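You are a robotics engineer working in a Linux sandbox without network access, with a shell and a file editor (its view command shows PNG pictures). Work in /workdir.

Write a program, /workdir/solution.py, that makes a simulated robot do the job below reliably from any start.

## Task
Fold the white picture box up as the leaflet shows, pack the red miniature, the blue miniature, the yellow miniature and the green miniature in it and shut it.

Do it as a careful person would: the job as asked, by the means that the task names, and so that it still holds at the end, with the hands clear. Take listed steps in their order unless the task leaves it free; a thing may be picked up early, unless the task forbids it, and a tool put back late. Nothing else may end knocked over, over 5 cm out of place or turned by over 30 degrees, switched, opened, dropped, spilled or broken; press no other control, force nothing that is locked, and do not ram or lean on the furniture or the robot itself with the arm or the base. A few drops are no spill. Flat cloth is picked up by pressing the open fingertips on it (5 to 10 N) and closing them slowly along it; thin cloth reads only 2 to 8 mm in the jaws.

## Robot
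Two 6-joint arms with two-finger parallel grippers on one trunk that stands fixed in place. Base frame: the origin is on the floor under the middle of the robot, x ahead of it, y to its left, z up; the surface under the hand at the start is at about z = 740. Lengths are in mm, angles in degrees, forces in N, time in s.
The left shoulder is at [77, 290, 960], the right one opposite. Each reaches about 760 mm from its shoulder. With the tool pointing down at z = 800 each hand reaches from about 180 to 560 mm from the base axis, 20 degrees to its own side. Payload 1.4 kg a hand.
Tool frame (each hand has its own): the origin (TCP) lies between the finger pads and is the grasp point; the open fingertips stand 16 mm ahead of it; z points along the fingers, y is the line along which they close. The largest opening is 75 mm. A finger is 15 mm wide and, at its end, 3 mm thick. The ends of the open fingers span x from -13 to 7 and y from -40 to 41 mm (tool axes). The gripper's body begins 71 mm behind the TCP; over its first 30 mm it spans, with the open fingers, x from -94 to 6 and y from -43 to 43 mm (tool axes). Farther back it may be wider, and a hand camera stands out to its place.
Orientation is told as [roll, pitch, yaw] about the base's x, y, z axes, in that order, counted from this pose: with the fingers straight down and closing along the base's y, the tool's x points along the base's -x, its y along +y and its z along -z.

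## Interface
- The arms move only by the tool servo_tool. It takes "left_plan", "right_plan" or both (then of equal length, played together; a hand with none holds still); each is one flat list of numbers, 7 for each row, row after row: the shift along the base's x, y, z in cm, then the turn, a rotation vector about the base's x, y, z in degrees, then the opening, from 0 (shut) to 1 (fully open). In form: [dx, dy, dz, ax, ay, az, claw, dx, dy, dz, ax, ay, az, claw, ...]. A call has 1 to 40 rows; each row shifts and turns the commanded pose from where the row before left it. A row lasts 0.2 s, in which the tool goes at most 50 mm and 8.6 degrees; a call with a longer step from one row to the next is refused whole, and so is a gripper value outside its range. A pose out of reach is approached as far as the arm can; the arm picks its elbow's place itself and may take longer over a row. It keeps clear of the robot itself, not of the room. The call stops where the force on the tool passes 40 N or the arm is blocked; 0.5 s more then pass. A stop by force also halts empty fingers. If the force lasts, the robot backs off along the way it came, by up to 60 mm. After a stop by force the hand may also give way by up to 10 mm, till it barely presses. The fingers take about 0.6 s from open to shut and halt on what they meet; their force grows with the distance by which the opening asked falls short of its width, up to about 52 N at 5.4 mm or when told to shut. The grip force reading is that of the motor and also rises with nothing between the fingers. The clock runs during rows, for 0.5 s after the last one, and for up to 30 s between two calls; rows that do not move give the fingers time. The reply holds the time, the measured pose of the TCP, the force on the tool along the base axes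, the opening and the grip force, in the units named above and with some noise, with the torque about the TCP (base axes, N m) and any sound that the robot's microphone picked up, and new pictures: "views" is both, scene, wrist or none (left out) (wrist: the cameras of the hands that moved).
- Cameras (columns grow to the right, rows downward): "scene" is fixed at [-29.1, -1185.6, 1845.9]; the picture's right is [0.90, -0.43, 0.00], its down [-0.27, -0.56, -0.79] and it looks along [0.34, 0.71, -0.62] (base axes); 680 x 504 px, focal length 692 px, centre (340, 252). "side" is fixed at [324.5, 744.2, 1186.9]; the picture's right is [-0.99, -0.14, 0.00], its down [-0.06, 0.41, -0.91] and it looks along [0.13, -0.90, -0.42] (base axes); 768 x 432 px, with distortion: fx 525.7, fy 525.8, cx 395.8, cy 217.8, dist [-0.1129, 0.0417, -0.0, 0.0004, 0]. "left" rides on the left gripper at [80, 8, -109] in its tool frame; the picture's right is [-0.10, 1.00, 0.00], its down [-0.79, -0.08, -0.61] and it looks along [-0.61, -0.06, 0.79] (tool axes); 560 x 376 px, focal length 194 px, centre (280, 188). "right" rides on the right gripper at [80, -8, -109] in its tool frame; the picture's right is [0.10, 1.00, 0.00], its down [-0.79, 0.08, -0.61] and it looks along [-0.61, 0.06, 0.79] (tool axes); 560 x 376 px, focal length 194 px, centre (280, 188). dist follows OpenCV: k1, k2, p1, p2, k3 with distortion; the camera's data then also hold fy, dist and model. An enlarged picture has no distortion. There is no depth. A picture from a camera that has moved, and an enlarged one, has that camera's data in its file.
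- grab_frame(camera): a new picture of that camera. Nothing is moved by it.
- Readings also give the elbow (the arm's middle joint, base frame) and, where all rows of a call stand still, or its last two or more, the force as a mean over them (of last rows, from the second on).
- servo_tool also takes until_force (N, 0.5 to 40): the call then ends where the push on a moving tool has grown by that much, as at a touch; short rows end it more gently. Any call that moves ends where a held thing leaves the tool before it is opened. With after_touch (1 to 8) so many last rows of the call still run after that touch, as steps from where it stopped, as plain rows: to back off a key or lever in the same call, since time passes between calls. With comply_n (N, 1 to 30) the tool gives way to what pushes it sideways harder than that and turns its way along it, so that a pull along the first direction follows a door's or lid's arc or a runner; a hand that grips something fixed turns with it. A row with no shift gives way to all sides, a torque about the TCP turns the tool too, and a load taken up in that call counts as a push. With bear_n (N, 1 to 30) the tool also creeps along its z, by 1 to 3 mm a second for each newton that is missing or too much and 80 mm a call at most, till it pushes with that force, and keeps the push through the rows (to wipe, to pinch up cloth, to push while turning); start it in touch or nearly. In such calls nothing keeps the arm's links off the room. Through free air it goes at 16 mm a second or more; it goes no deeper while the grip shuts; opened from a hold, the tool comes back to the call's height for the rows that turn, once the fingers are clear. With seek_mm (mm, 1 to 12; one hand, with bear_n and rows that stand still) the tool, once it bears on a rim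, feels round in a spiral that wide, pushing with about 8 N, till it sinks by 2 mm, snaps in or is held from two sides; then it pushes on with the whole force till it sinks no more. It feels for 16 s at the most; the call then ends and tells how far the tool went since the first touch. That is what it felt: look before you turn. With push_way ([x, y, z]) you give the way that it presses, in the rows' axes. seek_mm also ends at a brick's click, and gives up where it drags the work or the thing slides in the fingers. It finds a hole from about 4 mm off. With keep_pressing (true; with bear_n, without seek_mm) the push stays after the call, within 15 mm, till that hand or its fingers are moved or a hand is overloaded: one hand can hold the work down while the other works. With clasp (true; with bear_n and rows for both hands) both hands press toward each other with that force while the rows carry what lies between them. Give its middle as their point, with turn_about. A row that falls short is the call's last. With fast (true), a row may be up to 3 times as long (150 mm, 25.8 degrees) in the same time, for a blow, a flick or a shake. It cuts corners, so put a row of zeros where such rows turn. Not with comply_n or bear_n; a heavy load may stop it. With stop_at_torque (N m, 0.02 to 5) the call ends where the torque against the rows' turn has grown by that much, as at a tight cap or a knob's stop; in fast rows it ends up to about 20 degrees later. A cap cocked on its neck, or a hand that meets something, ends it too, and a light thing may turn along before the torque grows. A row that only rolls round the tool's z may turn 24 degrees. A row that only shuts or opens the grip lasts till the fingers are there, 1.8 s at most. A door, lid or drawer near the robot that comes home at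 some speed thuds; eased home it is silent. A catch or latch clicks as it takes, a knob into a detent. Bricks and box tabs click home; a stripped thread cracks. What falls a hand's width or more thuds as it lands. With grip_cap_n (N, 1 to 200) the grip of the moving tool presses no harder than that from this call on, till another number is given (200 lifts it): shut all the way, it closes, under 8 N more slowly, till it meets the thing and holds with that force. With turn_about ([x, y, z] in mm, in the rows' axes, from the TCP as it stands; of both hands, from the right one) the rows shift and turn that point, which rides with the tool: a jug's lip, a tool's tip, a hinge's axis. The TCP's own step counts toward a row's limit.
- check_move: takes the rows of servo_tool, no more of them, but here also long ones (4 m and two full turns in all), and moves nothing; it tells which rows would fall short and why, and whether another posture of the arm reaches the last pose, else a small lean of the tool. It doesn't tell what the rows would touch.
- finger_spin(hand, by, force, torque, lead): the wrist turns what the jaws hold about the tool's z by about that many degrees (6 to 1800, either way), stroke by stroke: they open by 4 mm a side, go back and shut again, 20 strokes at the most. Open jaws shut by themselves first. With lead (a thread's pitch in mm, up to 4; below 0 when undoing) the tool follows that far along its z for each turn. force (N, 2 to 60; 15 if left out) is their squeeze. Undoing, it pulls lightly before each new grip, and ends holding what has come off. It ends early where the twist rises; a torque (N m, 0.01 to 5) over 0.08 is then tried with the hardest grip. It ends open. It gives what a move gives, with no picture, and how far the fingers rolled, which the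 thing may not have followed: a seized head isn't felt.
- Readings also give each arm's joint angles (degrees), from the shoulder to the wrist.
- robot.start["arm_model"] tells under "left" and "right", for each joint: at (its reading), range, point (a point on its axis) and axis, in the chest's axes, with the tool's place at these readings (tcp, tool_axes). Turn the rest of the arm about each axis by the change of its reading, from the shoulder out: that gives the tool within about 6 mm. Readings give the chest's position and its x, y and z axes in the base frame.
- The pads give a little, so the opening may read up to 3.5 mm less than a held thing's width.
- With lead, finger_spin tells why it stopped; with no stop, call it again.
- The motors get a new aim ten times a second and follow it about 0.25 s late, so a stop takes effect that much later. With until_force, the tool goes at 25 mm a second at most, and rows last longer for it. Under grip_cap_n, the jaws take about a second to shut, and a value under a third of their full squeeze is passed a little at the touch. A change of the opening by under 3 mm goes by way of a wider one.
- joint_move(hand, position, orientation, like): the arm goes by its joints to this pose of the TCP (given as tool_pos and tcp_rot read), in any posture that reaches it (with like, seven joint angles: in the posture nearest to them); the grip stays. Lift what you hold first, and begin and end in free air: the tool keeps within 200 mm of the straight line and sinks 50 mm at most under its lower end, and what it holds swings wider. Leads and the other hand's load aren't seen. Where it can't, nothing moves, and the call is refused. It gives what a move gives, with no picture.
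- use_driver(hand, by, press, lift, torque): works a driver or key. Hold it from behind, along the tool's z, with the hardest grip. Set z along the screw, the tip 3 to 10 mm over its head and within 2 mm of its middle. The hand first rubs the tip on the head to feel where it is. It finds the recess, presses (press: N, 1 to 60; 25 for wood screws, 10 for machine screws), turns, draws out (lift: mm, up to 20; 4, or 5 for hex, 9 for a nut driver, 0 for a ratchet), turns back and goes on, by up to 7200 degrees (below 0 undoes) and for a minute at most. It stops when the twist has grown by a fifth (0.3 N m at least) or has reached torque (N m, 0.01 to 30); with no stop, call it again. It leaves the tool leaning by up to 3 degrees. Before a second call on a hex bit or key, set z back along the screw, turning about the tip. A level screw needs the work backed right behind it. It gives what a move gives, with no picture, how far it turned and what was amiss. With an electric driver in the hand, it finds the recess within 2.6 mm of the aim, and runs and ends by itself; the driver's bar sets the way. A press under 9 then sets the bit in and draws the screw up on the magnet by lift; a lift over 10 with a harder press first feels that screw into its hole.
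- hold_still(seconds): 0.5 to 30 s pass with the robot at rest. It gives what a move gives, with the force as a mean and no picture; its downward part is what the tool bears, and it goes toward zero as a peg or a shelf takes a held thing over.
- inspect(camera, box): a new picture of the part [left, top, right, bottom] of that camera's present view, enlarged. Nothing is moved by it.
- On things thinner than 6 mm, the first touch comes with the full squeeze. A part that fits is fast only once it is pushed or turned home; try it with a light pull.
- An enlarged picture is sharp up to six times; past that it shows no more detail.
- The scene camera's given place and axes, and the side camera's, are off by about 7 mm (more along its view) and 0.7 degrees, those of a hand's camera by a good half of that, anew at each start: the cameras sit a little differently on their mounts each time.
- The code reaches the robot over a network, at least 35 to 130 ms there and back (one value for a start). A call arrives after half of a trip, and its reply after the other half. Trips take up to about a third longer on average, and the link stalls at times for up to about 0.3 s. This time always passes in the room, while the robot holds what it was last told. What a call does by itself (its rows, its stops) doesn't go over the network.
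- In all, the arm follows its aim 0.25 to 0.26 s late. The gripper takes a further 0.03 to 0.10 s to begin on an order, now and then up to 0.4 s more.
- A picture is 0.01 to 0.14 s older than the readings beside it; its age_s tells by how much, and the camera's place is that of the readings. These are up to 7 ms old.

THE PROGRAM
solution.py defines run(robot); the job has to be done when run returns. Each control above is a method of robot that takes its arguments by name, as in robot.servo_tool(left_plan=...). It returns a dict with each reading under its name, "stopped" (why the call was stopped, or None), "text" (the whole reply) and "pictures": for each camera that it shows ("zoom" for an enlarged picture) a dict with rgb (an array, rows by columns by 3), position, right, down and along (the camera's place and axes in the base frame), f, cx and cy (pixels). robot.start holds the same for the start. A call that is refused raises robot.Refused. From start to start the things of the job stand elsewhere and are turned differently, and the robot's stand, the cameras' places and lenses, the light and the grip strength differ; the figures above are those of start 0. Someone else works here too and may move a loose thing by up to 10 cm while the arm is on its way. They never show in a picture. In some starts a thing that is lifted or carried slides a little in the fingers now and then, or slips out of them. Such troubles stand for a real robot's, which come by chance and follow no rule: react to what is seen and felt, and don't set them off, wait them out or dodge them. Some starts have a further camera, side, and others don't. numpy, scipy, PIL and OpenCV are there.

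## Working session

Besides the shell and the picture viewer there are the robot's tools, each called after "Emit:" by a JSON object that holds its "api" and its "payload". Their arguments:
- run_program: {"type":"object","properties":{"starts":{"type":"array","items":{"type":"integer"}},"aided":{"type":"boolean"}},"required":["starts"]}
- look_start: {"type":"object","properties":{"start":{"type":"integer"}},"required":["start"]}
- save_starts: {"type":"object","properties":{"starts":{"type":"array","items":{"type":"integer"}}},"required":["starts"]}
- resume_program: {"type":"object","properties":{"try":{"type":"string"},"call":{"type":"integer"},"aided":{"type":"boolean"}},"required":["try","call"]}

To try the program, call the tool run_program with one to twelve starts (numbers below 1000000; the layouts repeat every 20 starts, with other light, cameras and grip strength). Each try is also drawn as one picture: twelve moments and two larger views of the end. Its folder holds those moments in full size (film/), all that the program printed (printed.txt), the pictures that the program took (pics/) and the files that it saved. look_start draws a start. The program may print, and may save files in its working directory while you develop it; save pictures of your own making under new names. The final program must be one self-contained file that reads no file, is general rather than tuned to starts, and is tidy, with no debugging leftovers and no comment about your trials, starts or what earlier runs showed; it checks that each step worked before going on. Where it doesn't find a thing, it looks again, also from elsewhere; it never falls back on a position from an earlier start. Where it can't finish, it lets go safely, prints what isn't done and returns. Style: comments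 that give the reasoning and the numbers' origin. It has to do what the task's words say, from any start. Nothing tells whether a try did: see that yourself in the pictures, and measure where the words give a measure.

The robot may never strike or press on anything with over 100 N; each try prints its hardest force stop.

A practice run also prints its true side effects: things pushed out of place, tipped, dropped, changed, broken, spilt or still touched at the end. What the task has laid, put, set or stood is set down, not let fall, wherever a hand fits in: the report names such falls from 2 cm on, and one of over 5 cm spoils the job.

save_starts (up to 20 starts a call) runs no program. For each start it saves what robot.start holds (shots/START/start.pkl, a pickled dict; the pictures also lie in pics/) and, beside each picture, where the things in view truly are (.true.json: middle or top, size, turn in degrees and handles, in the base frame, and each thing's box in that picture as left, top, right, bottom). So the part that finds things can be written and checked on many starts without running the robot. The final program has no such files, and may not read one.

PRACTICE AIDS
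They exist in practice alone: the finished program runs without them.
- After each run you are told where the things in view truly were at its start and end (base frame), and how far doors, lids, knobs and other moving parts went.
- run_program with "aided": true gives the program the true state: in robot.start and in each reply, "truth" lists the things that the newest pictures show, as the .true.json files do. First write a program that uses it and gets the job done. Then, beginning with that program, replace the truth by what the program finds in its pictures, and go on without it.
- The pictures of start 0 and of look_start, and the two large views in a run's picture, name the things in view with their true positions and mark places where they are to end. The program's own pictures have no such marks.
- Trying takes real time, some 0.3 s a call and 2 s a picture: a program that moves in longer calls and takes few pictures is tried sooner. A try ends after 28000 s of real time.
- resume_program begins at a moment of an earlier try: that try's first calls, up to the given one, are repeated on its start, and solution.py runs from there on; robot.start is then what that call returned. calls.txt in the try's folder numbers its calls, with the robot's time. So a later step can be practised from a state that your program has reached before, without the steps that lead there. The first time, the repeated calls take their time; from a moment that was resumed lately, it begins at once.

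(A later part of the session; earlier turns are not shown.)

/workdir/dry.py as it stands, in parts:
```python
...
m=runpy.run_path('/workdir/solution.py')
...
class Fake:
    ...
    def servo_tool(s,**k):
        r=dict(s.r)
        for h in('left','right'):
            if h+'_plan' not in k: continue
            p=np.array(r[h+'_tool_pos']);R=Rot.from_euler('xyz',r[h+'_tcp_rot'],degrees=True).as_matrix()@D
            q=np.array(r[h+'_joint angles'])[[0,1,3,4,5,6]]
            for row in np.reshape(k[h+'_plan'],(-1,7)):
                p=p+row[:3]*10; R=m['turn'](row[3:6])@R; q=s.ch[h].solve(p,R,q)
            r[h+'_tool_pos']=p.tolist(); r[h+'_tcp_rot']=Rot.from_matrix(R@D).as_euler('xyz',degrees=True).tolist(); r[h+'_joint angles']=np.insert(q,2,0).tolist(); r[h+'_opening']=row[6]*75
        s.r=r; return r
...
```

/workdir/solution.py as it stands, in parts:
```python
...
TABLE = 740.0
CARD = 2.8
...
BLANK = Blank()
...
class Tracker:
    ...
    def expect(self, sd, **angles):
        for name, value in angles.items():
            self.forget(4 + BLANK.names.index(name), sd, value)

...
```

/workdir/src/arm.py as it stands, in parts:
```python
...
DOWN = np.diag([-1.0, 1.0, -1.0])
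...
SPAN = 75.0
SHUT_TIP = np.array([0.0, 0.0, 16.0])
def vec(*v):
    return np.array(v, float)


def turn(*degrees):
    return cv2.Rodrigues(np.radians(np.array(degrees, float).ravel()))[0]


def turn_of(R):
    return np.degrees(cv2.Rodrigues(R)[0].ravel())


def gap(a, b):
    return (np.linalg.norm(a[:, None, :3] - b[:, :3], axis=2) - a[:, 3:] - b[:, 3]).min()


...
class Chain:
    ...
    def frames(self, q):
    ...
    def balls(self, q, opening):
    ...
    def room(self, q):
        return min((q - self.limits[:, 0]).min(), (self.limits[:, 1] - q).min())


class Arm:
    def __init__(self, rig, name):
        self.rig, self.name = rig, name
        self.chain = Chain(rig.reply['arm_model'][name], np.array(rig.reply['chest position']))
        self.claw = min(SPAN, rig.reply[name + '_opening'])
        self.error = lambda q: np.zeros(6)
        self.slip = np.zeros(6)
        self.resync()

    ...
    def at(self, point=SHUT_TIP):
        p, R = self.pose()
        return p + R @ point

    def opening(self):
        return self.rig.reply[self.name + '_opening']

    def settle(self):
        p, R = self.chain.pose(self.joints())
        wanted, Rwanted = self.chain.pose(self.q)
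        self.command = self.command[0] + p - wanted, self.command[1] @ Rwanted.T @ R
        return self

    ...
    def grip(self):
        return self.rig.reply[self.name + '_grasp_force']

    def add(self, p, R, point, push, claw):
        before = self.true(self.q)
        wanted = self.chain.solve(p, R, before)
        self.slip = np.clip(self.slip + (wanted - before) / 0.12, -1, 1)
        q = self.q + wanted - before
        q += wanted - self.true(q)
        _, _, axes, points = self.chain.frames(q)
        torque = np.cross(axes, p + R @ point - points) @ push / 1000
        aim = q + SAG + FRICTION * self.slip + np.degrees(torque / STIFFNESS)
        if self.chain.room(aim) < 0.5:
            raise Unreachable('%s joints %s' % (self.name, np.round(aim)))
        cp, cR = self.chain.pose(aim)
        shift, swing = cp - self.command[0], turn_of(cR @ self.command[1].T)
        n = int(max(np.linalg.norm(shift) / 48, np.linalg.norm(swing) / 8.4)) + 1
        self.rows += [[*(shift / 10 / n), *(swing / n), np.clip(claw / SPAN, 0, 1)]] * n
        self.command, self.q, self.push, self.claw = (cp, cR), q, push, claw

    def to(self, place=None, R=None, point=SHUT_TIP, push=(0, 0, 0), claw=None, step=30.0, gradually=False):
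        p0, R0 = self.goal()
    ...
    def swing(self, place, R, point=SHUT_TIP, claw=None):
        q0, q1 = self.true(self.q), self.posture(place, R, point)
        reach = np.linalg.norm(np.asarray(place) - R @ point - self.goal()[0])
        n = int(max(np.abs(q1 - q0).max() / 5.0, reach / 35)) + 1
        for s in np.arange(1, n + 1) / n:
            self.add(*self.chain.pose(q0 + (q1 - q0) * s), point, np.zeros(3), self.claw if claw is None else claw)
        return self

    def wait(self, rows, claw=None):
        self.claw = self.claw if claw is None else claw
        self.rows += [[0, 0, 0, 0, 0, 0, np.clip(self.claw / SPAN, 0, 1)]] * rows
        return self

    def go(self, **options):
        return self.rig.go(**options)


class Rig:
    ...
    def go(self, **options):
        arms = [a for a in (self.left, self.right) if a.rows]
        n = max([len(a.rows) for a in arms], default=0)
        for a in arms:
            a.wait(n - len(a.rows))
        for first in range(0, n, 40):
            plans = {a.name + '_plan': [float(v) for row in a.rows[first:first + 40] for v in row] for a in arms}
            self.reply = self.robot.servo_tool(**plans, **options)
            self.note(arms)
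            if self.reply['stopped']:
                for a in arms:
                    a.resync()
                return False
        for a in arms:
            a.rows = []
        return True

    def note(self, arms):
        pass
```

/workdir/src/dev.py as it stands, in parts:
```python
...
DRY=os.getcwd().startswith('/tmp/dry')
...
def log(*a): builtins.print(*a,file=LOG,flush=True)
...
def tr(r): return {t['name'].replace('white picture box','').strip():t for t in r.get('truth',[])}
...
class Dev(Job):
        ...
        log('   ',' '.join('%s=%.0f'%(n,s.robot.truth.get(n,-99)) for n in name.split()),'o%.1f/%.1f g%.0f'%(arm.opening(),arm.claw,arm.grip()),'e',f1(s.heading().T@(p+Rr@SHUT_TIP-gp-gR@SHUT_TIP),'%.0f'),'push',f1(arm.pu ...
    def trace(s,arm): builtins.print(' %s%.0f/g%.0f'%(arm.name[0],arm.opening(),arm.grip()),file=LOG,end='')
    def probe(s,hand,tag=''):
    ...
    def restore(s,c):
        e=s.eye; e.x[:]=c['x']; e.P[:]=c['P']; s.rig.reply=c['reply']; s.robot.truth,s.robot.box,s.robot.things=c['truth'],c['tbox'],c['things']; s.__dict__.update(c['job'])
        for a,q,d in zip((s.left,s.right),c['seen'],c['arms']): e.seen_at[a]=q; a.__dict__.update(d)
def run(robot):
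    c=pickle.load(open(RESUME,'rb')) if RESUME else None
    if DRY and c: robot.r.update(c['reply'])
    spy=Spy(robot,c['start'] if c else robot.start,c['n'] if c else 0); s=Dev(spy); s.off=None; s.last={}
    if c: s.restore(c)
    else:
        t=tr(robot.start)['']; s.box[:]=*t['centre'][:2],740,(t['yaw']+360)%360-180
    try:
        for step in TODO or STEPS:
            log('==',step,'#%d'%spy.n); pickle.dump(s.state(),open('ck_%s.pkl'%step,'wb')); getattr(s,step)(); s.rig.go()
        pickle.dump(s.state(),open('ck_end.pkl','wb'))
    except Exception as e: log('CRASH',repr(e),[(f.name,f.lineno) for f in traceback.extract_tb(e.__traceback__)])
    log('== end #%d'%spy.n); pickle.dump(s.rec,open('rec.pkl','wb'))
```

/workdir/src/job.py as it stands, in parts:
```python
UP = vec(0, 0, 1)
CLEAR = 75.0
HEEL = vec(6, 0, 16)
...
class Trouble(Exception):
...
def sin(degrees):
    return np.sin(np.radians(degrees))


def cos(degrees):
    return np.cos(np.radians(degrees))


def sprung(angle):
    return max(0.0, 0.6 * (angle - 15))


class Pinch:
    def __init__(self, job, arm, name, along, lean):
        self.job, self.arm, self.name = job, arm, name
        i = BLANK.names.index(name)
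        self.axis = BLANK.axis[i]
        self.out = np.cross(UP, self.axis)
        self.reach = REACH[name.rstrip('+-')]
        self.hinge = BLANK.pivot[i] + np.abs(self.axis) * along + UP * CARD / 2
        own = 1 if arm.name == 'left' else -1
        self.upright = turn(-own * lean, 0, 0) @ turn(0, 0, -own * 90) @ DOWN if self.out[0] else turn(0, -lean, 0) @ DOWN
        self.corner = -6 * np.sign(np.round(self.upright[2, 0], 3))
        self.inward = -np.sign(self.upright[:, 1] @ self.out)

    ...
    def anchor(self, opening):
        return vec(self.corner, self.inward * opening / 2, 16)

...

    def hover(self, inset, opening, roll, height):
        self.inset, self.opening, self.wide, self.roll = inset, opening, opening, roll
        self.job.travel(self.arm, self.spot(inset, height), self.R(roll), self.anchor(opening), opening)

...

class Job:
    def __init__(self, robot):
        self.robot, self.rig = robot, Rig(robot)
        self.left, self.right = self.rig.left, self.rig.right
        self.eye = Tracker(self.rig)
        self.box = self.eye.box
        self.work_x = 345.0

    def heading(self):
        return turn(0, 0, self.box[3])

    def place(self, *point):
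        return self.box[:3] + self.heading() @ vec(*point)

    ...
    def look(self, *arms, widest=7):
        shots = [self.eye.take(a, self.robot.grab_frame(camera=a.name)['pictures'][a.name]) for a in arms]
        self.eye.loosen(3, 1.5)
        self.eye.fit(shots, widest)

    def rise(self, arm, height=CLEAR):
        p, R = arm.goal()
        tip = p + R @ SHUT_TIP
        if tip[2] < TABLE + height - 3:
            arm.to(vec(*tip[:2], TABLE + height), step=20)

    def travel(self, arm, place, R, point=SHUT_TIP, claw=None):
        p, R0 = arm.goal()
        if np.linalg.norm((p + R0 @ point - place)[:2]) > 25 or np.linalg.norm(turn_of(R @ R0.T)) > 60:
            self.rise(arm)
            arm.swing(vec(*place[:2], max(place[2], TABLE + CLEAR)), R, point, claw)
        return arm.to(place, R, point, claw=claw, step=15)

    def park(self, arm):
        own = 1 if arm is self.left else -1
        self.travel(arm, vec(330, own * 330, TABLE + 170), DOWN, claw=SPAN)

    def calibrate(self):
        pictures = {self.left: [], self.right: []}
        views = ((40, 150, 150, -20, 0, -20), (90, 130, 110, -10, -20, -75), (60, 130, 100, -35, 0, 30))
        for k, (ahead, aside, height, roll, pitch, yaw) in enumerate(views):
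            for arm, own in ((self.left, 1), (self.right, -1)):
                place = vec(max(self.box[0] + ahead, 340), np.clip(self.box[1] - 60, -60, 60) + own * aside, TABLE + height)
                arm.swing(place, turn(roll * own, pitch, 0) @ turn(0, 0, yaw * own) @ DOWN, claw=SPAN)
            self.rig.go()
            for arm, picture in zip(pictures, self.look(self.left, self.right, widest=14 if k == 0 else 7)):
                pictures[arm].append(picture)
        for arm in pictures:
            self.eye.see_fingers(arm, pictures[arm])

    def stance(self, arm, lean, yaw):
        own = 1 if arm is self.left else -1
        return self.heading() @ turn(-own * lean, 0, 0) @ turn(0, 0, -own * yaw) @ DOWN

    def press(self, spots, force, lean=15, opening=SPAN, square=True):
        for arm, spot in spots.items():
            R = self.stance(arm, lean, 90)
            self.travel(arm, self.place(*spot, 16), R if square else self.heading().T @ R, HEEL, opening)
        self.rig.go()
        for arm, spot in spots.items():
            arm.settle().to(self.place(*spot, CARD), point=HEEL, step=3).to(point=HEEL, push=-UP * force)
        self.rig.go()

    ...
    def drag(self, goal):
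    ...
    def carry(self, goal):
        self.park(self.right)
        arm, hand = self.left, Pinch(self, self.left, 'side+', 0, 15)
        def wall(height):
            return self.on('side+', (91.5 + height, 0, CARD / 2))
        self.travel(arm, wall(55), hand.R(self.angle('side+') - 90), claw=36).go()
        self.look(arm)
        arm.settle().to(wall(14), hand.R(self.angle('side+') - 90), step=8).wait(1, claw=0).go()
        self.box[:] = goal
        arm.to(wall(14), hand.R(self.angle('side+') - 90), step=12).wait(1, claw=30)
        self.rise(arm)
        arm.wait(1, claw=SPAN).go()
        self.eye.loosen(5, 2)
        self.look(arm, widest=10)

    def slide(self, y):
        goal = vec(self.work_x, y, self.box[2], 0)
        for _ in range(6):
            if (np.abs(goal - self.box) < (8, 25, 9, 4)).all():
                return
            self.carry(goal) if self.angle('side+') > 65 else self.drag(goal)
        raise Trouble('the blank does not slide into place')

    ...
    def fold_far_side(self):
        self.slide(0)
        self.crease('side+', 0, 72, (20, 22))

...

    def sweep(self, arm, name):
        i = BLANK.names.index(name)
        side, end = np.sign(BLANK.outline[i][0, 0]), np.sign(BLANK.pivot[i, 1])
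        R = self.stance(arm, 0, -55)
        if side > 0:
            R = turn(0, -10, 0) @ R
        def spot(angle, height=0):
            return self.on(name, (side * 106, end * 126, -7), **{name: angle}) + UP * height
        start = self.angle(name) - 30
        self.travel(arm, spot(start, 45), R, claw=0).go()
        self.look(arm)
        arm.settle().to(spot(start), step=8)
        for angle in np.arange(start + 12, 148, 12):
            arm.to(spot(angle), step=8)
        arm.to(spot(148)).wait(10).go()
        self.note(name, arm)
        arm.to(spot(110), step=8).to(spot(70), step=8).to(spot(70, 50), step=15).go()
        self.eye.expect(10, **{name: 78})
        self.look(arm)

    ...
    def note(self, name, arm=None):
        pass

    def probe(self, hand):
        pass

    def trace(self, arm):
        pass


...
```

```bash
cd /workdir && rm src/x.py && python3 - <<'E'
s=open('src/job.py').read()
a=s.index('    def hover(self'); b=s.index('class Job')
s=s[:a]+'''    def force(self, down):
        return vec(down / 4 * max(0, 1 - self.roll / 30) * (self.out[0] < 0), 0, -down)

    def aim(self, inset, opening, roll):
        self.inset, self.opening, self.wide, self.roll = inset, opening, opening, roll
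        return self

    def straddle(self, angle):
        return self.aim(-1.5, self.reach * cos(angle) + 4.5, -0.5)

    def target(self, height):
        return self.spot(self.inset, height), self.R(self.roll), self.anchor(self.opening)

    def land(self, down, both=False):
        self.arm.settle().to(*self.target(10), step=8).to(*self.target(0), step=3)
        self.arm.to(point=self.anchor(0 if both else self.opening), push=self.force(down))

    def bite(self, force, lift=0.0):
        arm = self.arm
        arm.wait(1, claw=arm.opening() - 5.5).go()
        for k in range(9):
            self.job.trace(arm)
            if arm.grip() > force:
                break
            if k > 2 and lift:
                self.opening = arm.opening()
                self.tilt(self.roll + lift, 1)
            arm.wait(1, claw=min(arm.claw - 1.05, arm.opening() - 2.2)).go()
        self.opening = arm.opening()
        return arm.grip() > 5

    def tilt(self, roll, step):
        self.roll = roll
        self.arm.to(R=self.R(roll), point=self.anchor(self.opening), push=self.arm.push, step=step)

    def twist(self, roll, down):
        self.roll = roll
        order = self.arm.claw - (1.05 if self.arm.grip() < 11 else 0)
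        self.arm.to(*self.target(0), self.force(down), order, 2)

    def leave(self):
        self.arm.to(point=self.anchor(self.opening), push=-UP * 4, claw=self.wide + 4, step=3)
        self.arm.to(self.spot(5, 6), self.R(3), self.anchor(self.wide + 4), step=7)
        self.job.rise(self.arm)


'''+s[b:]
a=s.index('    def travel(self'); b=s.index('    def calibrate(self')
s=s[:a]+'''    def travel(self, arm, place, R, point=SHUT_TIP, claw=None):
        p, R0 = arm.goal()
        if np.linalg.norm((p + R0 @ point - place)[:2]) > 25 or np.linalg.norm(turn_of(R @ R0.T)) > 60:
            self.rise(arm)
            arm.swing(vec(*place[:2], max(place[2], TABLE + CLEAR)), R, point, claw)
        return arm.to(place, R, point, claw=claw, step=15).go()

    def gather(self, targets):
        for arm in sorted(targets, key=lambda arm: arm.own * (arm.at() - targets[arm][0])[1]):
            self.travel(arm, *targets[arm])

    def park(self, arm):
        self.travel(arm, vec(330, arm.own * 330, TABLE + 170), DOWN, claw=SPAN)

'''+s[b:]
s=s.replace('''        own = 1 if arm is self.left else -1
        return self.heading() @ turn(-own * lean, 0, 0) @ turn(0, 0, -own * yaw) @ DOWN''','''        return self.heading() @ turn(-arm.own * lean, 0, 0) @ turn(0, 0, -arm.own * yaw) @ DOWN''')
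s=s.replace('''        for arm, spot in spots.items():
            R = self.stance(arm, lean, 90)
            self.travel(arm, self.place(*spot, 16), R if square else self.heading().T @ R, HEEL, opening)
        self.rig.go()
''','''        undo = np.eye(3) if square else self.heading().T
        self.gather({arm: (self.place(*spot, 16), undo @ self.stance(arm, lean, 90), HEEL, opening)
                     for arm, spot in spots.items()})
''')
s=s.replace("claw=36).go()","claw=36)").replace("R, claw=0).go()","R, claw=0)")
a=s.index('    def slide(self'); b=s.index('    def sweep(self')
s=s[:a]+'''    def room(self, y):
        R, t = BLANK.frames(vec(0, y, 0, 0), self.eye.angles)
        rim = BLANK.rim(R, t, vec(0, 0, 1000))[0]
        level = np.abs(rim[:, 1:2] - self.board[:, 1]) < 10
        return (self.board[:, 0] - rim[:, :1])[level].min(initial=1000)

    def slide(self, x, y, margin):
        goal = vec(min(x, self.room(y) - margin - 3), y, self.box[2], 0)
        for _ in range(6):
            if (np.abs(goal - self.box) < (6, 25, 9, 3)).all():
                return
            self.carry(goal) if self.angle('side+') > 65 else self.drag(goal)
        raise Trouble('the blank does not slide into place')

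    def lever(self, *hands):
        angle = self.angle(hands[0].name)
        catcher = hands[-1] if angle < 7 else None
        for hand in hands:
            hand.aim(13, hand.reach + 17, -3) if hand is catcher else hand.straddle(angle)
        self.gather({hand.arm: (*hand.target(hand.reach * sin(angle) + 22), hand.opening) for hand in hands})
        self.look(*[hand.arm for hand in hands])
        for hand in hands:
            hand.land(23, both=hand is catcher)
        good = self.rig.go()
        if good and catcher:
            good = catcher.bite(8.5)
            catcher.tilt(3, 1.1)
            self.rig.go()
        for hand in hands:
            if good and hand is catcher:
                hand.arm.wait(1, claw=hand.opening + 7).go()
                hand.straddle(7)
                hand.arm.to(step=3).to(*hand.target(14), claw=hand.opening, step=8, gradually=True).go()
                hand.land(23)
                self.rig.go()
            good = good and hand.bite(12.5, 0.4); self.probe(hand)
        for roll in (5, 10, 16, 24, 32, 41, 50) if good else ():
            for hand in hands:
                hand.twist(roll, np.interp(roll + angle, (20, 50), (23, 10)))
            if not self.rig.go() or max(hand.arm.grip() for hand in hands) < 1:
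                break
            if roll in (10, 24, 50):
                for hand in hands: self.probe(hand)
        else:
            self.rig.reply = self.robot.hold_still(seconds=5)
        for hand in hands:
            hand.leave()
        self.rig.go()
        self.eye.expect(12, **{hands[0].name: sprung(max(angle, 7) + hands[0].roll)})

    def overfold(self, hand):
        start, arm = self.angle(hand.name), hand.arm
        hand.aim(12, 12 + hand.reach * cos(start) + 8, 0)
        self.travel(arm, *hand.target(hand.reach * sin(start) + 15), hand.opening)
        self.look(arm)
        hand.land(12)
        arm.wait(1, claw=hand.opening - 8).go()
        for hand.roll, share in ((8, 0.7), (15, 0.5), (22, 0.35), (29, 0.2), (35, 0), (44, 0), (51, 0)):
            hand.opening = max(CARD, hand.wide * share)
            hand.inset = min(hand.inset, max(CARD, hand.opening / 3))
            arm.to(*hand.target(0), hand.force(10), hand.wide * share, 3, True).go()
        self.rig.reply = self.robot.hold_still(seconds=15)
        self.note(hand.name)
        arm.to(hand.spot(CARD), hand.R(20), hand.anchor(CARD), -UP * 4, step=4).go()
        arm.to(hand.spot(10, 2), hand.R(5), hand.anchor(30), claw=30, step=5)
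        self.rise(arm)
        self.rig.go()
        self.eye.expect(8, **{hand.name: 80})

    def crease(self, name, middle, apart, leans, y):
        for _ in range(10):
            angle = self.angle(name)
            if angle > 74:
                return
            self.slide(338, y, 12) if name.endswith('+') else self.slide(362, y, 2)
            if angle < 16:
                self.lever(Pinch(self, self.left, name, middle + apart, leans[0]),
                           Pinch(self, self.right, name, middle - apart, leans[1]))
            else:
                self.park(self.right)
                (self.lever if angle < 42 else self.overfold)(Pinch(self, self.left, name, middle + 30, 20))
            self.look(self.left, widest=10)
        raise Trouble('the %s does not stay up' % name)

    def fold_far_side(self):
        self.crease('side+', 0, 72, (20, 22), 0)

    def fold_near_side(self):
        self.crease('side-', 0, 72, (20, 22), 0)

'''+s[b:]
s=s.replace("        self.slide(0)\n        for arm, holder","        self.slide(362, 0, 2)\n        for arm, holder")
s=s.replace("        self.work_x = 345.0\n","")
s=s.replace("        own = 1 if arm.name == 'left' else -1\n","        own = arm.own\n")
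open('src/job.py','w').write(s)
s=open('src/arm.py').read()
s=s.replace("        self.rig, self.name = rig, name\n","        self.rig, self.name, self.own = rig, name, 1 if name == 'left' else -1\n")
s=s.replace('''        for a in arms:
            a.rows = []
        return True
''','''            whole = whole and 'out of reach' not in self.reply['text']
        for a in arms:
            a.rows = []
        return whole
''').replace("        for first in range(0, n, 40):","        whole = True\n        for first in range(0, n, 40):")
s=s.replace("        self.command, self.q, self.push, self.claw = (cp, cR), q, push, claw\n","        self.command, self.q, self.push, self.claw = (cp, cR), q, push, claw\n        self.rig.planned(self, q, aim)\n")
s=s.replace('''    def note(self, arms):
        pass
''','''    def note(self, arms):
        pass

    def planned(self, arm, q, aim):
        pass
''')
open('src/arm.py','w').write(s)
d=open('src/dev.py').read()
d=d.replace("def run(robot):","""WORST={}
def planned(rig,arm,q,aim):
    if not DRY: return
    o=rig.left if arm is rig.right else rig.right; b=arm.chain.balls(q,arm.claw); c=arm.chain.balls(aim,arm.claw)[:20]; c=c[c[:,2]-c[:,3]<880]
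    where=tuple(f.name+':%d'%f.lineno for f in traceback.extract_stack() if f.filename.endswith('solution.py') and f.name not in('planned','add','to','swing','run','travel','rise'))
    for k,v,lim in(('gap',gap(b,o.chain.balls(o.q,o.claw)),12),('stand',(c[:,0]-c[:,3]).min(initial=999),160)):
        if v<lim and v<WORST.get((k,arm.name,where),999): WORST[k,arm.name,where]=v
Rig.planned=planned
def board(start):
    t=tr(start); m=np.array([v['centre'][:2] for k,v in t.items() if 'miniature' in k and 'goal' not in k])
    c=m.mean(0); u=np.linalg.svd(m-c)[2][0]; u*=np.sign(u[1])
    return np.array([c+u*k-vec(u[1],-u[0])*42.5 for k in np.linspace(-165,165,67)])
def run(robot):""")
d=d.replace("    if c: s.restore(c)\n","    s.board=board(spy.start)\n    if c: s.restore(c)\n")
d=d.replace("    log('== end #%d'%spy.n)","    for k,v in WORST.items(): log('WARN',k,'%.0f'%v)\n    log('== end #%d'%spy.n)")
d=d.replace("    def trace(s,arm): builtins.print(","    def trace(s,arm): DRY or builtins.print(")
open('src/dev.py','w').write(d)
d=open('dry.py').read()
d=d.replace("r[h+'_opening']=row[6]*75","r[h+'_opening']=row[6]*75+3*(row[6]<.55); r[h+'_grasp_force']=15*(row[6]<.55)")
open('dry.py','w').write(d)
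E
./mk 4 039 fold_far_side; cat /tmp/dry/log.txt | cut -c1-150 | grep -v '^   ' | head -40
```

```text
resume try 039_start4 call 9
dry ok
== fold_far_side #9
== fold_near_side #91
== fold_ears #170
== end #202
== fold_far_side #9
== fold_near_side #91
== fold_ears #170
== end #202
```

```bash
cd /workdir && ls && cat src/job.py
```

```text
dry.py
geo.py
last
lg
mk
mont.py
pics
runs
shots
solution.py
src
start0


UP = vec(0, 0, 1)
CLEAR = 75.0
HEEL = vec(6, 0, 16)
REACH = {'side': 39.0, 'wing': 30.5, 'flap': 32.6, 'inner': 36.4}


class Trouble(Exception):
    pass


def sin(degrees):
    return np.sin(np.radians(degrees))


def cos(degrees):
    return np.cos(np.radians(degrees))


def sprung(angle):
    return max(0.0, 0.6 * (angle - 15))


class Pinch:
    def __init__(self, job, arm, name, along, lean):
        self.job, self.arm, self.name = job, arm, name
        i = BLANK.names.index(name)
        self.axis = BLANK.axis[i]
        self.out = np.cross(UP, self.axis)
        self.reach = REACH[name.rstrip('+-')]
        self.hinge = BLANK.pivot[i] + np.abs(self.axis) * along + UP * CARD / 2
        own = arm.own
        self.upright = turn(-own * lean, 0, 0) @ turn(0, 0, -own * 90) @ DOWN if self.out[0] else turn(0, -lean, 0) @ DOWN
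        self.corner = -6 * np.sign(np.round(self.upright[2, 0], 3))
        self.inward = -np.sign(self.upright[:, 1] @ self.out)

    def R(self, roll):
        return self.job.heading() @ turn(self.axis * roll) @ self.upright

    def anchor(self, opening):
        return vec(self.corner, self.inward * opening / 2, 16)

    def spot(self, inset, height=0.0):
        return self.job.place(*(self.hinge - self.out * inset + UP * height))

    def force(self, down):
        return vec(down / 4 * max(0, 1 - self.roll / 30) * (self.out[0] < 0), 0, -down)

    def aim(self, inset, opening, roll):
        self.inset, self.opening, self.wide, self.roll = inset, opening, opening, roll
        return self

    def straddle(self, angle):
        return self.aim(-1.5, self.reach * cos(angle) + 4.5, -0.5)

    def target(self, height):
        return self.spot(self.inset, height), self.R(self.roll), self.anchor(self.opening)

    def land(self, down, both=False):
        self.arm.settle().to(*self.target(10), step=8).to(*self.target(0), step=3)
        self.arm.to(point=self.anchor(0 if both else self.opening), push=self.force(down))

    def bite(self, force, lift=0.0):
        arm = self.arm
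        arm.wait(1, claw=arm.opening() - 5.5).go()
        for k in range(9):
            self.job.trace(arm)
            if arm.grip() > force:
                break
            if k > 2 and lift:
                self.opening = arm.opening()
                self.tilt(self.roll + lift, 1)
            arm.wait(1, claw=min(arm.claw - 1.05, arm.opening() - 2.2)).go()
        self.opening = arm.opening()
        return arm.grip() > 5

    def tilt(self, roll, step):
        self.roll = roll
        self.arm.to(R=self.R(roll), point=self.anchor(self.opening), push=self.arm.push, step=step)

    def twist(self, roll, down):
        self.roll = roll
        order = self.arm.claw - (1.05 if self.arm.grip() < 11 else 0)
        self.arm.to(*self.target(0), self.force(down), order, 2)

    def leave(self):
        self.arm.to(point=self.anchor(self.opening), push=-UP * 4, claw=self.wide + 4, step=3)
        self.arm.to(self.spot(5, 6), self.R(3), self.anchor(self.wide + 4), step=7)
        self.job.rise(self.arm)


class Job:
    def __init__(self, robot):
        self.robot, self.rig = robot, Rig(robot)
        self.left, self.right = self.rig.left, self.rig.right
        self.eye = Tracker(self.rig)
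        self.box = self.eye.box

    def heading(self):
        return turn(0, 0, self.box[3])

    def place(self, *point):
        return self.box[:3] + self.heading() @ vec(*point)

    def angle(self, name):
        return self.eye.angles[BLANK.names.index(name)]

    def on(self, name, point, **angles):
        bent = [angles.get(n, a) for n, a in zip(BLANK.names, self.eye.angles)]
        R, t = BLANK.frames(self.box, bent)
        i = BLANK.names.index(name)
        return t[i] + R[i] @ vec(*point)

    def look(self, *arms, widest=7):
        shots = [self.eye.take(a, self.robot.grab_frame(camera=a.name)['pictures'][a.name]) for a in arms]
        self.eye.loosen(3, 1.5)
        self.eye.fit(shots, widest)

    def rise(self, arm, height=CLEAR):
        p, R = arm.goal()
        tip = p + R @ SHUT_TIP
        if tip[2] < TABLE + height - 3:
            arm.to(vec(*tip[:2], TABLE + height), step=20)

    def travel(self, arm, place, R, point=SHUT_TIP, claw=None):
        p, R0 = arm.goal()
        if np.linalg.norm((p + R0 @ point - place)[:2]) > 25 or np.linalg.norm(turn_of(R @ R0.T)) > 60:
            self.rise(arm)
            arm.swing(vec(*place[:2], max(place[2], TABLE + CLEAR)), R, point, claw)
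        return arm.to(place, R, point, claw=claw, step=15).go()

    def gather(self, targets):
        for arm in sorted(targets, key=lambda arm: arm.own * (arm.at() - targets[arm][0])[1]):
            self.travel(arm, *targets[arm])

    def park(self, arm):
        self.travel(arm, vec(330, arm.own * 330, TABLE + 170), DOWN, claw=SPAN)

    def calibrate(self):
        pictures = {self.left: [], self.right: []}
        views = ((40, 150, 150, -20, 0, -20), (90, 130, 110, -10, -20, -75), (60, 130, 100, -35, 0, 30))
        for k, (ahead, aside, height, roll, pitch, yaw) in enumerate(views):
            for arm, own in ((self.left, 1), (self.right, -1)):
                place = vec(max(self.box[0] + ahead, 340), np.clip(self.box[1] - 60, -60, 60) + own * aside, TABLE + height)
                arm.swing(place, turn(roll * own, pitch, 0) @ turn(0, 0, yaw * own) @ DOWN, claw=SPAN)
            self.rig.go()
            for arm, picture in zip(pictures, self.look(self.left, self.right, widest=14 if k == 0 else 7)):
                pictures[arm].append(picture)
        for arm in pictures:
            self.eye.see_fingers(arm, pictures[arm])

    def stance(self, arm, lean, yaw):
        return self.heading() @ turn(-arm.own * lean, 0, 0) @ turn(0, 0, -arm.own * yaw) @ DOWN

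    def press(self, spots, force, lean=15, opening=SPAN, square=True):
        undo = np.eye(3) if square else self.heading().T
        self.gather({arm: (self.place(*spot, 16), undo @ self.stance(arm, lean, 90), HEEL, opening)
                     for arm, spot in spots.items()})
        for arm, spot in spots.items():
            arm.settle().to(self.place(*spot, CARD), point=HEEL, step=3).to(point=HEEL, push=-UP * force)
        self.rig.go()

    def lift(self, arm):
        arm.to(step=3)
        self.rise(arm)

    def drag(self, goal):
        spots = {}
        for arm, y in ((self.left, 86), (self.right, -142)):
            spots[arm] = (-82 if self.place(-82, y, 0)[0] > 240 else 82, y)
        self.press(spots, 13, lean=18, opening=0, square=False)
        start = {arm: self.place(*spot, CARD) for arm, spot in spots.items()}
        ways = {arm: (goal[:3] + (*spot, CARD) - start[arm]) * 1.1 for arm, spot in spots.items()}
        extra = {arm: ways[arm] / max(4, np.linalg.norm(ways[arm])) * 6.5 for arm in spots}
        legs = int(max(np.linalg.norm(way) for way in ways.values()) / 60) + 1
        for share in [*(np.arange(1, legs + 1) / legs), 1, 1]:
            for arm in spots:
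                arm.to(start[arm] + ways[arm] * share, point=HEEL, push=extra[arm] - UP * 13, step=10)
            self.rig.go()
            for arm in spots:
                extra[arm] = np.clip(extra[arm] + arm.lack(HEEL) * (1, 1, 0), -12, 12)
        for arm in spots:
            arm.to(point=HEEL, push=-UP * 13)
            self.lift(arm)
            arm.wait(1, claw=SPAN)
        self.rig.go()
        self.box[:] = goal
        self.eye.loosen(8, 3)
        self.look(self.left, self.right, widest=14)

    def carry(self, goal):
        self.park(self.right)
        arm, hand = self.left, Pinch(self, self.left, 'side+', 0, 15)
        def wall(height):
            return self.on('side+', (91.5 + height, 0, CARD / 2))
        self.travel(arm, wall(55), hand.R(self.angle('side+') - 90), claw=36)
        self.look(arm)
        arm.settle().to(wall(14), hand.R(self.angle('side+') - 90), step=8).wait(1, claw=0).go()
        self.box[:] = goal
        arm.to(wall(14), hand.R(self.angle('side+') - 90), step=12).wait(1, claw=30)
        self.rise(arm)
        arm.wait(1, claw=SPAN).go()
        self.eye.loosen(5, 2)
        self.look(arm, widest=10)

    def room(self, y):
        R, t = BLANK.frames(vec(0, y, 0, 0), self.eye.angles)
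        rim = BLANK.rim(R, t, vec(0, 0, 1000))[0]
        level = np.abs(rim[:, 1:2] - self.board[:, 1]) < 10
        return (self.board[:, 0] - rim[:, :1])[level].min(initial=1000)

    def slide(self, x, y, margin):
        goal = vec(min(x, self.room(y) - margin - 3), y, self.box[2], 0)
        for _ in range(6):
            if (np.abs(goal - self.box) < (6, 25, 9, 3)).all():
                return
            self.carry(goal) if self.angle('side+') > 65 else self.drag(goal)
        raise Trouble('the blank does not slide into place')

    def lever(self, *hands):
        angle = self.angle(hands[0].name)
        catcher = hands[-1] if angle < 7 else None
        for hand in hands:
            hand.aim(13, hand.reach + 17, -3) if hand is catcher else hand.straddle(angle)
        self.gather({hand.arm: (*hand.target(hand.reach * sin(angle) + 22), hand.opening) for hand in hands})
        self.look(*[hand.arm for hand in hands])
        for hand in hands:
            hand.land(23, both=hand is catcher)
        good = self.rig.go()
        if good and catcher:
            good = catcher.bite(8.5)
            catcher.tilt(3, 1.1)
            self.rig.go()
        for hand in hands:
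            if good and hand is catcher:
                hand.arm.wait(1, claw=hand.opening + 7).go()
                hand.straddle(7)
                hand.arm.to(step=3).to(*hand.target(14), claw=hand.opening, step=8, gradually=True).go()
                hand.land(23)
                self.rig.go()
            good = good and hand.bite(12.5, 0.4); self.probe(hand)
        for roll in (5, 10, 16, 24, 32, 41, 50) if good else ():
            for hand in hands:
                hand.twist(roll, np.interp(roll + angle, (20, 50), (23, 10)))
            if not self.rig.go() or max(hand.arm.grip() for hand in hands) < 1:
                break
            if roll in (10, 24, 50):
                for hand in hands: self.probe(hand)
        else:
            self.rig.reply = self.robot.hold_still(seconds=5)
        for hand in hands:
            hand.leave()
        self.rig.go()
        self.eye.expect(12, **{hands[0].name: sprung(max(angle, 7) + hands[0].roll)})

    def overfold(self, hand):
        start, arm = self.angle(hand.name), hand.arm
        hand.aim(12, 12 + hand.reach * cos(start) + 8, 0)
        self.travel(arm, *hand.target(hand.reach * sin(start) + 15), hand.opening)
        self.look(arm)
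        hand.land(12)
        arm.wait(1, claw=hand.opening - 8).go()
        for hand.roll, share in ((8, 0.7), (15, 0.5), (22, 0.35), (29, 0.2), (35, 0), (44, 0), (51, 0)):
            hand.opening = max(CARD, hand.wide * share)
            hand.inset = min(hand.inset, max(CARD, hand.opening / 3))
            arm.to(*hand.target(0), hand.force(10), hand.wide * share, 3, True).go()
        self.rig.reply = self.robot.hold_still(seconds=15)
        self.note(hand.name)
        arm.to(hand.spot(CARD), hand.R(20), hand.anchor(CARD), -UP * 4, step=4).go()
        arm.to(hand.spot(10, 2), hand.R(5), hand.anchor(30), claw=30, step=5)
        self.rise(arm)
        self.rig.go()
        self.eye.expect(8, **{hand.name: 80})

    def crease(self, name, middle, apart, leans, y):
        for _ in range(10):
            angle = self.angle(name)
            if angle > 74:
                return
            self.slide(338, y, 12) if name.endswith('+') else self.slide(362, y, 2)
            if angle < 16:
                self.lever(Pinch(self, self.left, name, middle + apart, leans[0]),
                           Pinch(self, self.right, name, middle - apart, leans[1]))
            else:
                self.park(self.right)
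                (self.lever if angle < 42 else self.overfold)(Pinch(self, self.left, name, middle + 30, 20))
            self.look(self.left, widest=10)
        raise Trouble('the %s does not stay up' % name)

    def fold_far_side(self):
        self.crease('side+', 0, 72, (20, 22), 0)

    def fold_near_side(self):
        self.crease('side-', 0, 72, (20, 22), 0)

    def sweep(self, arm, name):
        i = BLANK.names.index(name)
        side, end = np.sign(BLANK.outline[i][0, 0]), np.sign(BLANK.pivot[i, 1])
        R = self.stance(arm, 0, -55)
        if side > 0:
            R = turn(0, -10, 0) @ R
        def spot(angle, height=0):
            return self.on(name, (side * 106, end * 126, -7), **{name: angle}) + UP * height
        start = self.angle(name) - 30
        self.travel(arm, spot(start, 45), R, claw=0)
        self.look(arm)
        arm.settle().to(spot(start), step=8)
        for angle in np.arange(start + 12, 148, 12):
            arm.to(spot(angle), step=8)
        arm.to(spot(148)).wait(10).go()
        self.note(name, arm)
        arm.to(spot(110), step=8).to(spot(70), step=8).to(spot(70, 50), step=15).go()
        self.eye.expect(10, **{name: 78})
        self.look(arm)

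    def fold_ears(self):
        self.slide(362, 0, 2)
        for arm, holder, y, pair in ((self.left, self.right, -150, 'ear'), (self.right, self.left, 140, 'heel')):
            self.park(arm)
            self.press({holder: (0, y)}, 20)
            for name in (pair + '+', pair + '-'):
                for _ in range(3):
                    if self.angle(name) < 65:
                        self.sweep(arm, name)
            self.lift(holder)
            self.rise(arm)
            self.rig.go()

    def note(self, name, arm=None):
        pass

    def probe(self, hand):
        pass

    def trace(self, arm):
        pass


STEPS = ['calibrate', 'fold_far_side', 'fold_near_side', 'fold_ears']
```

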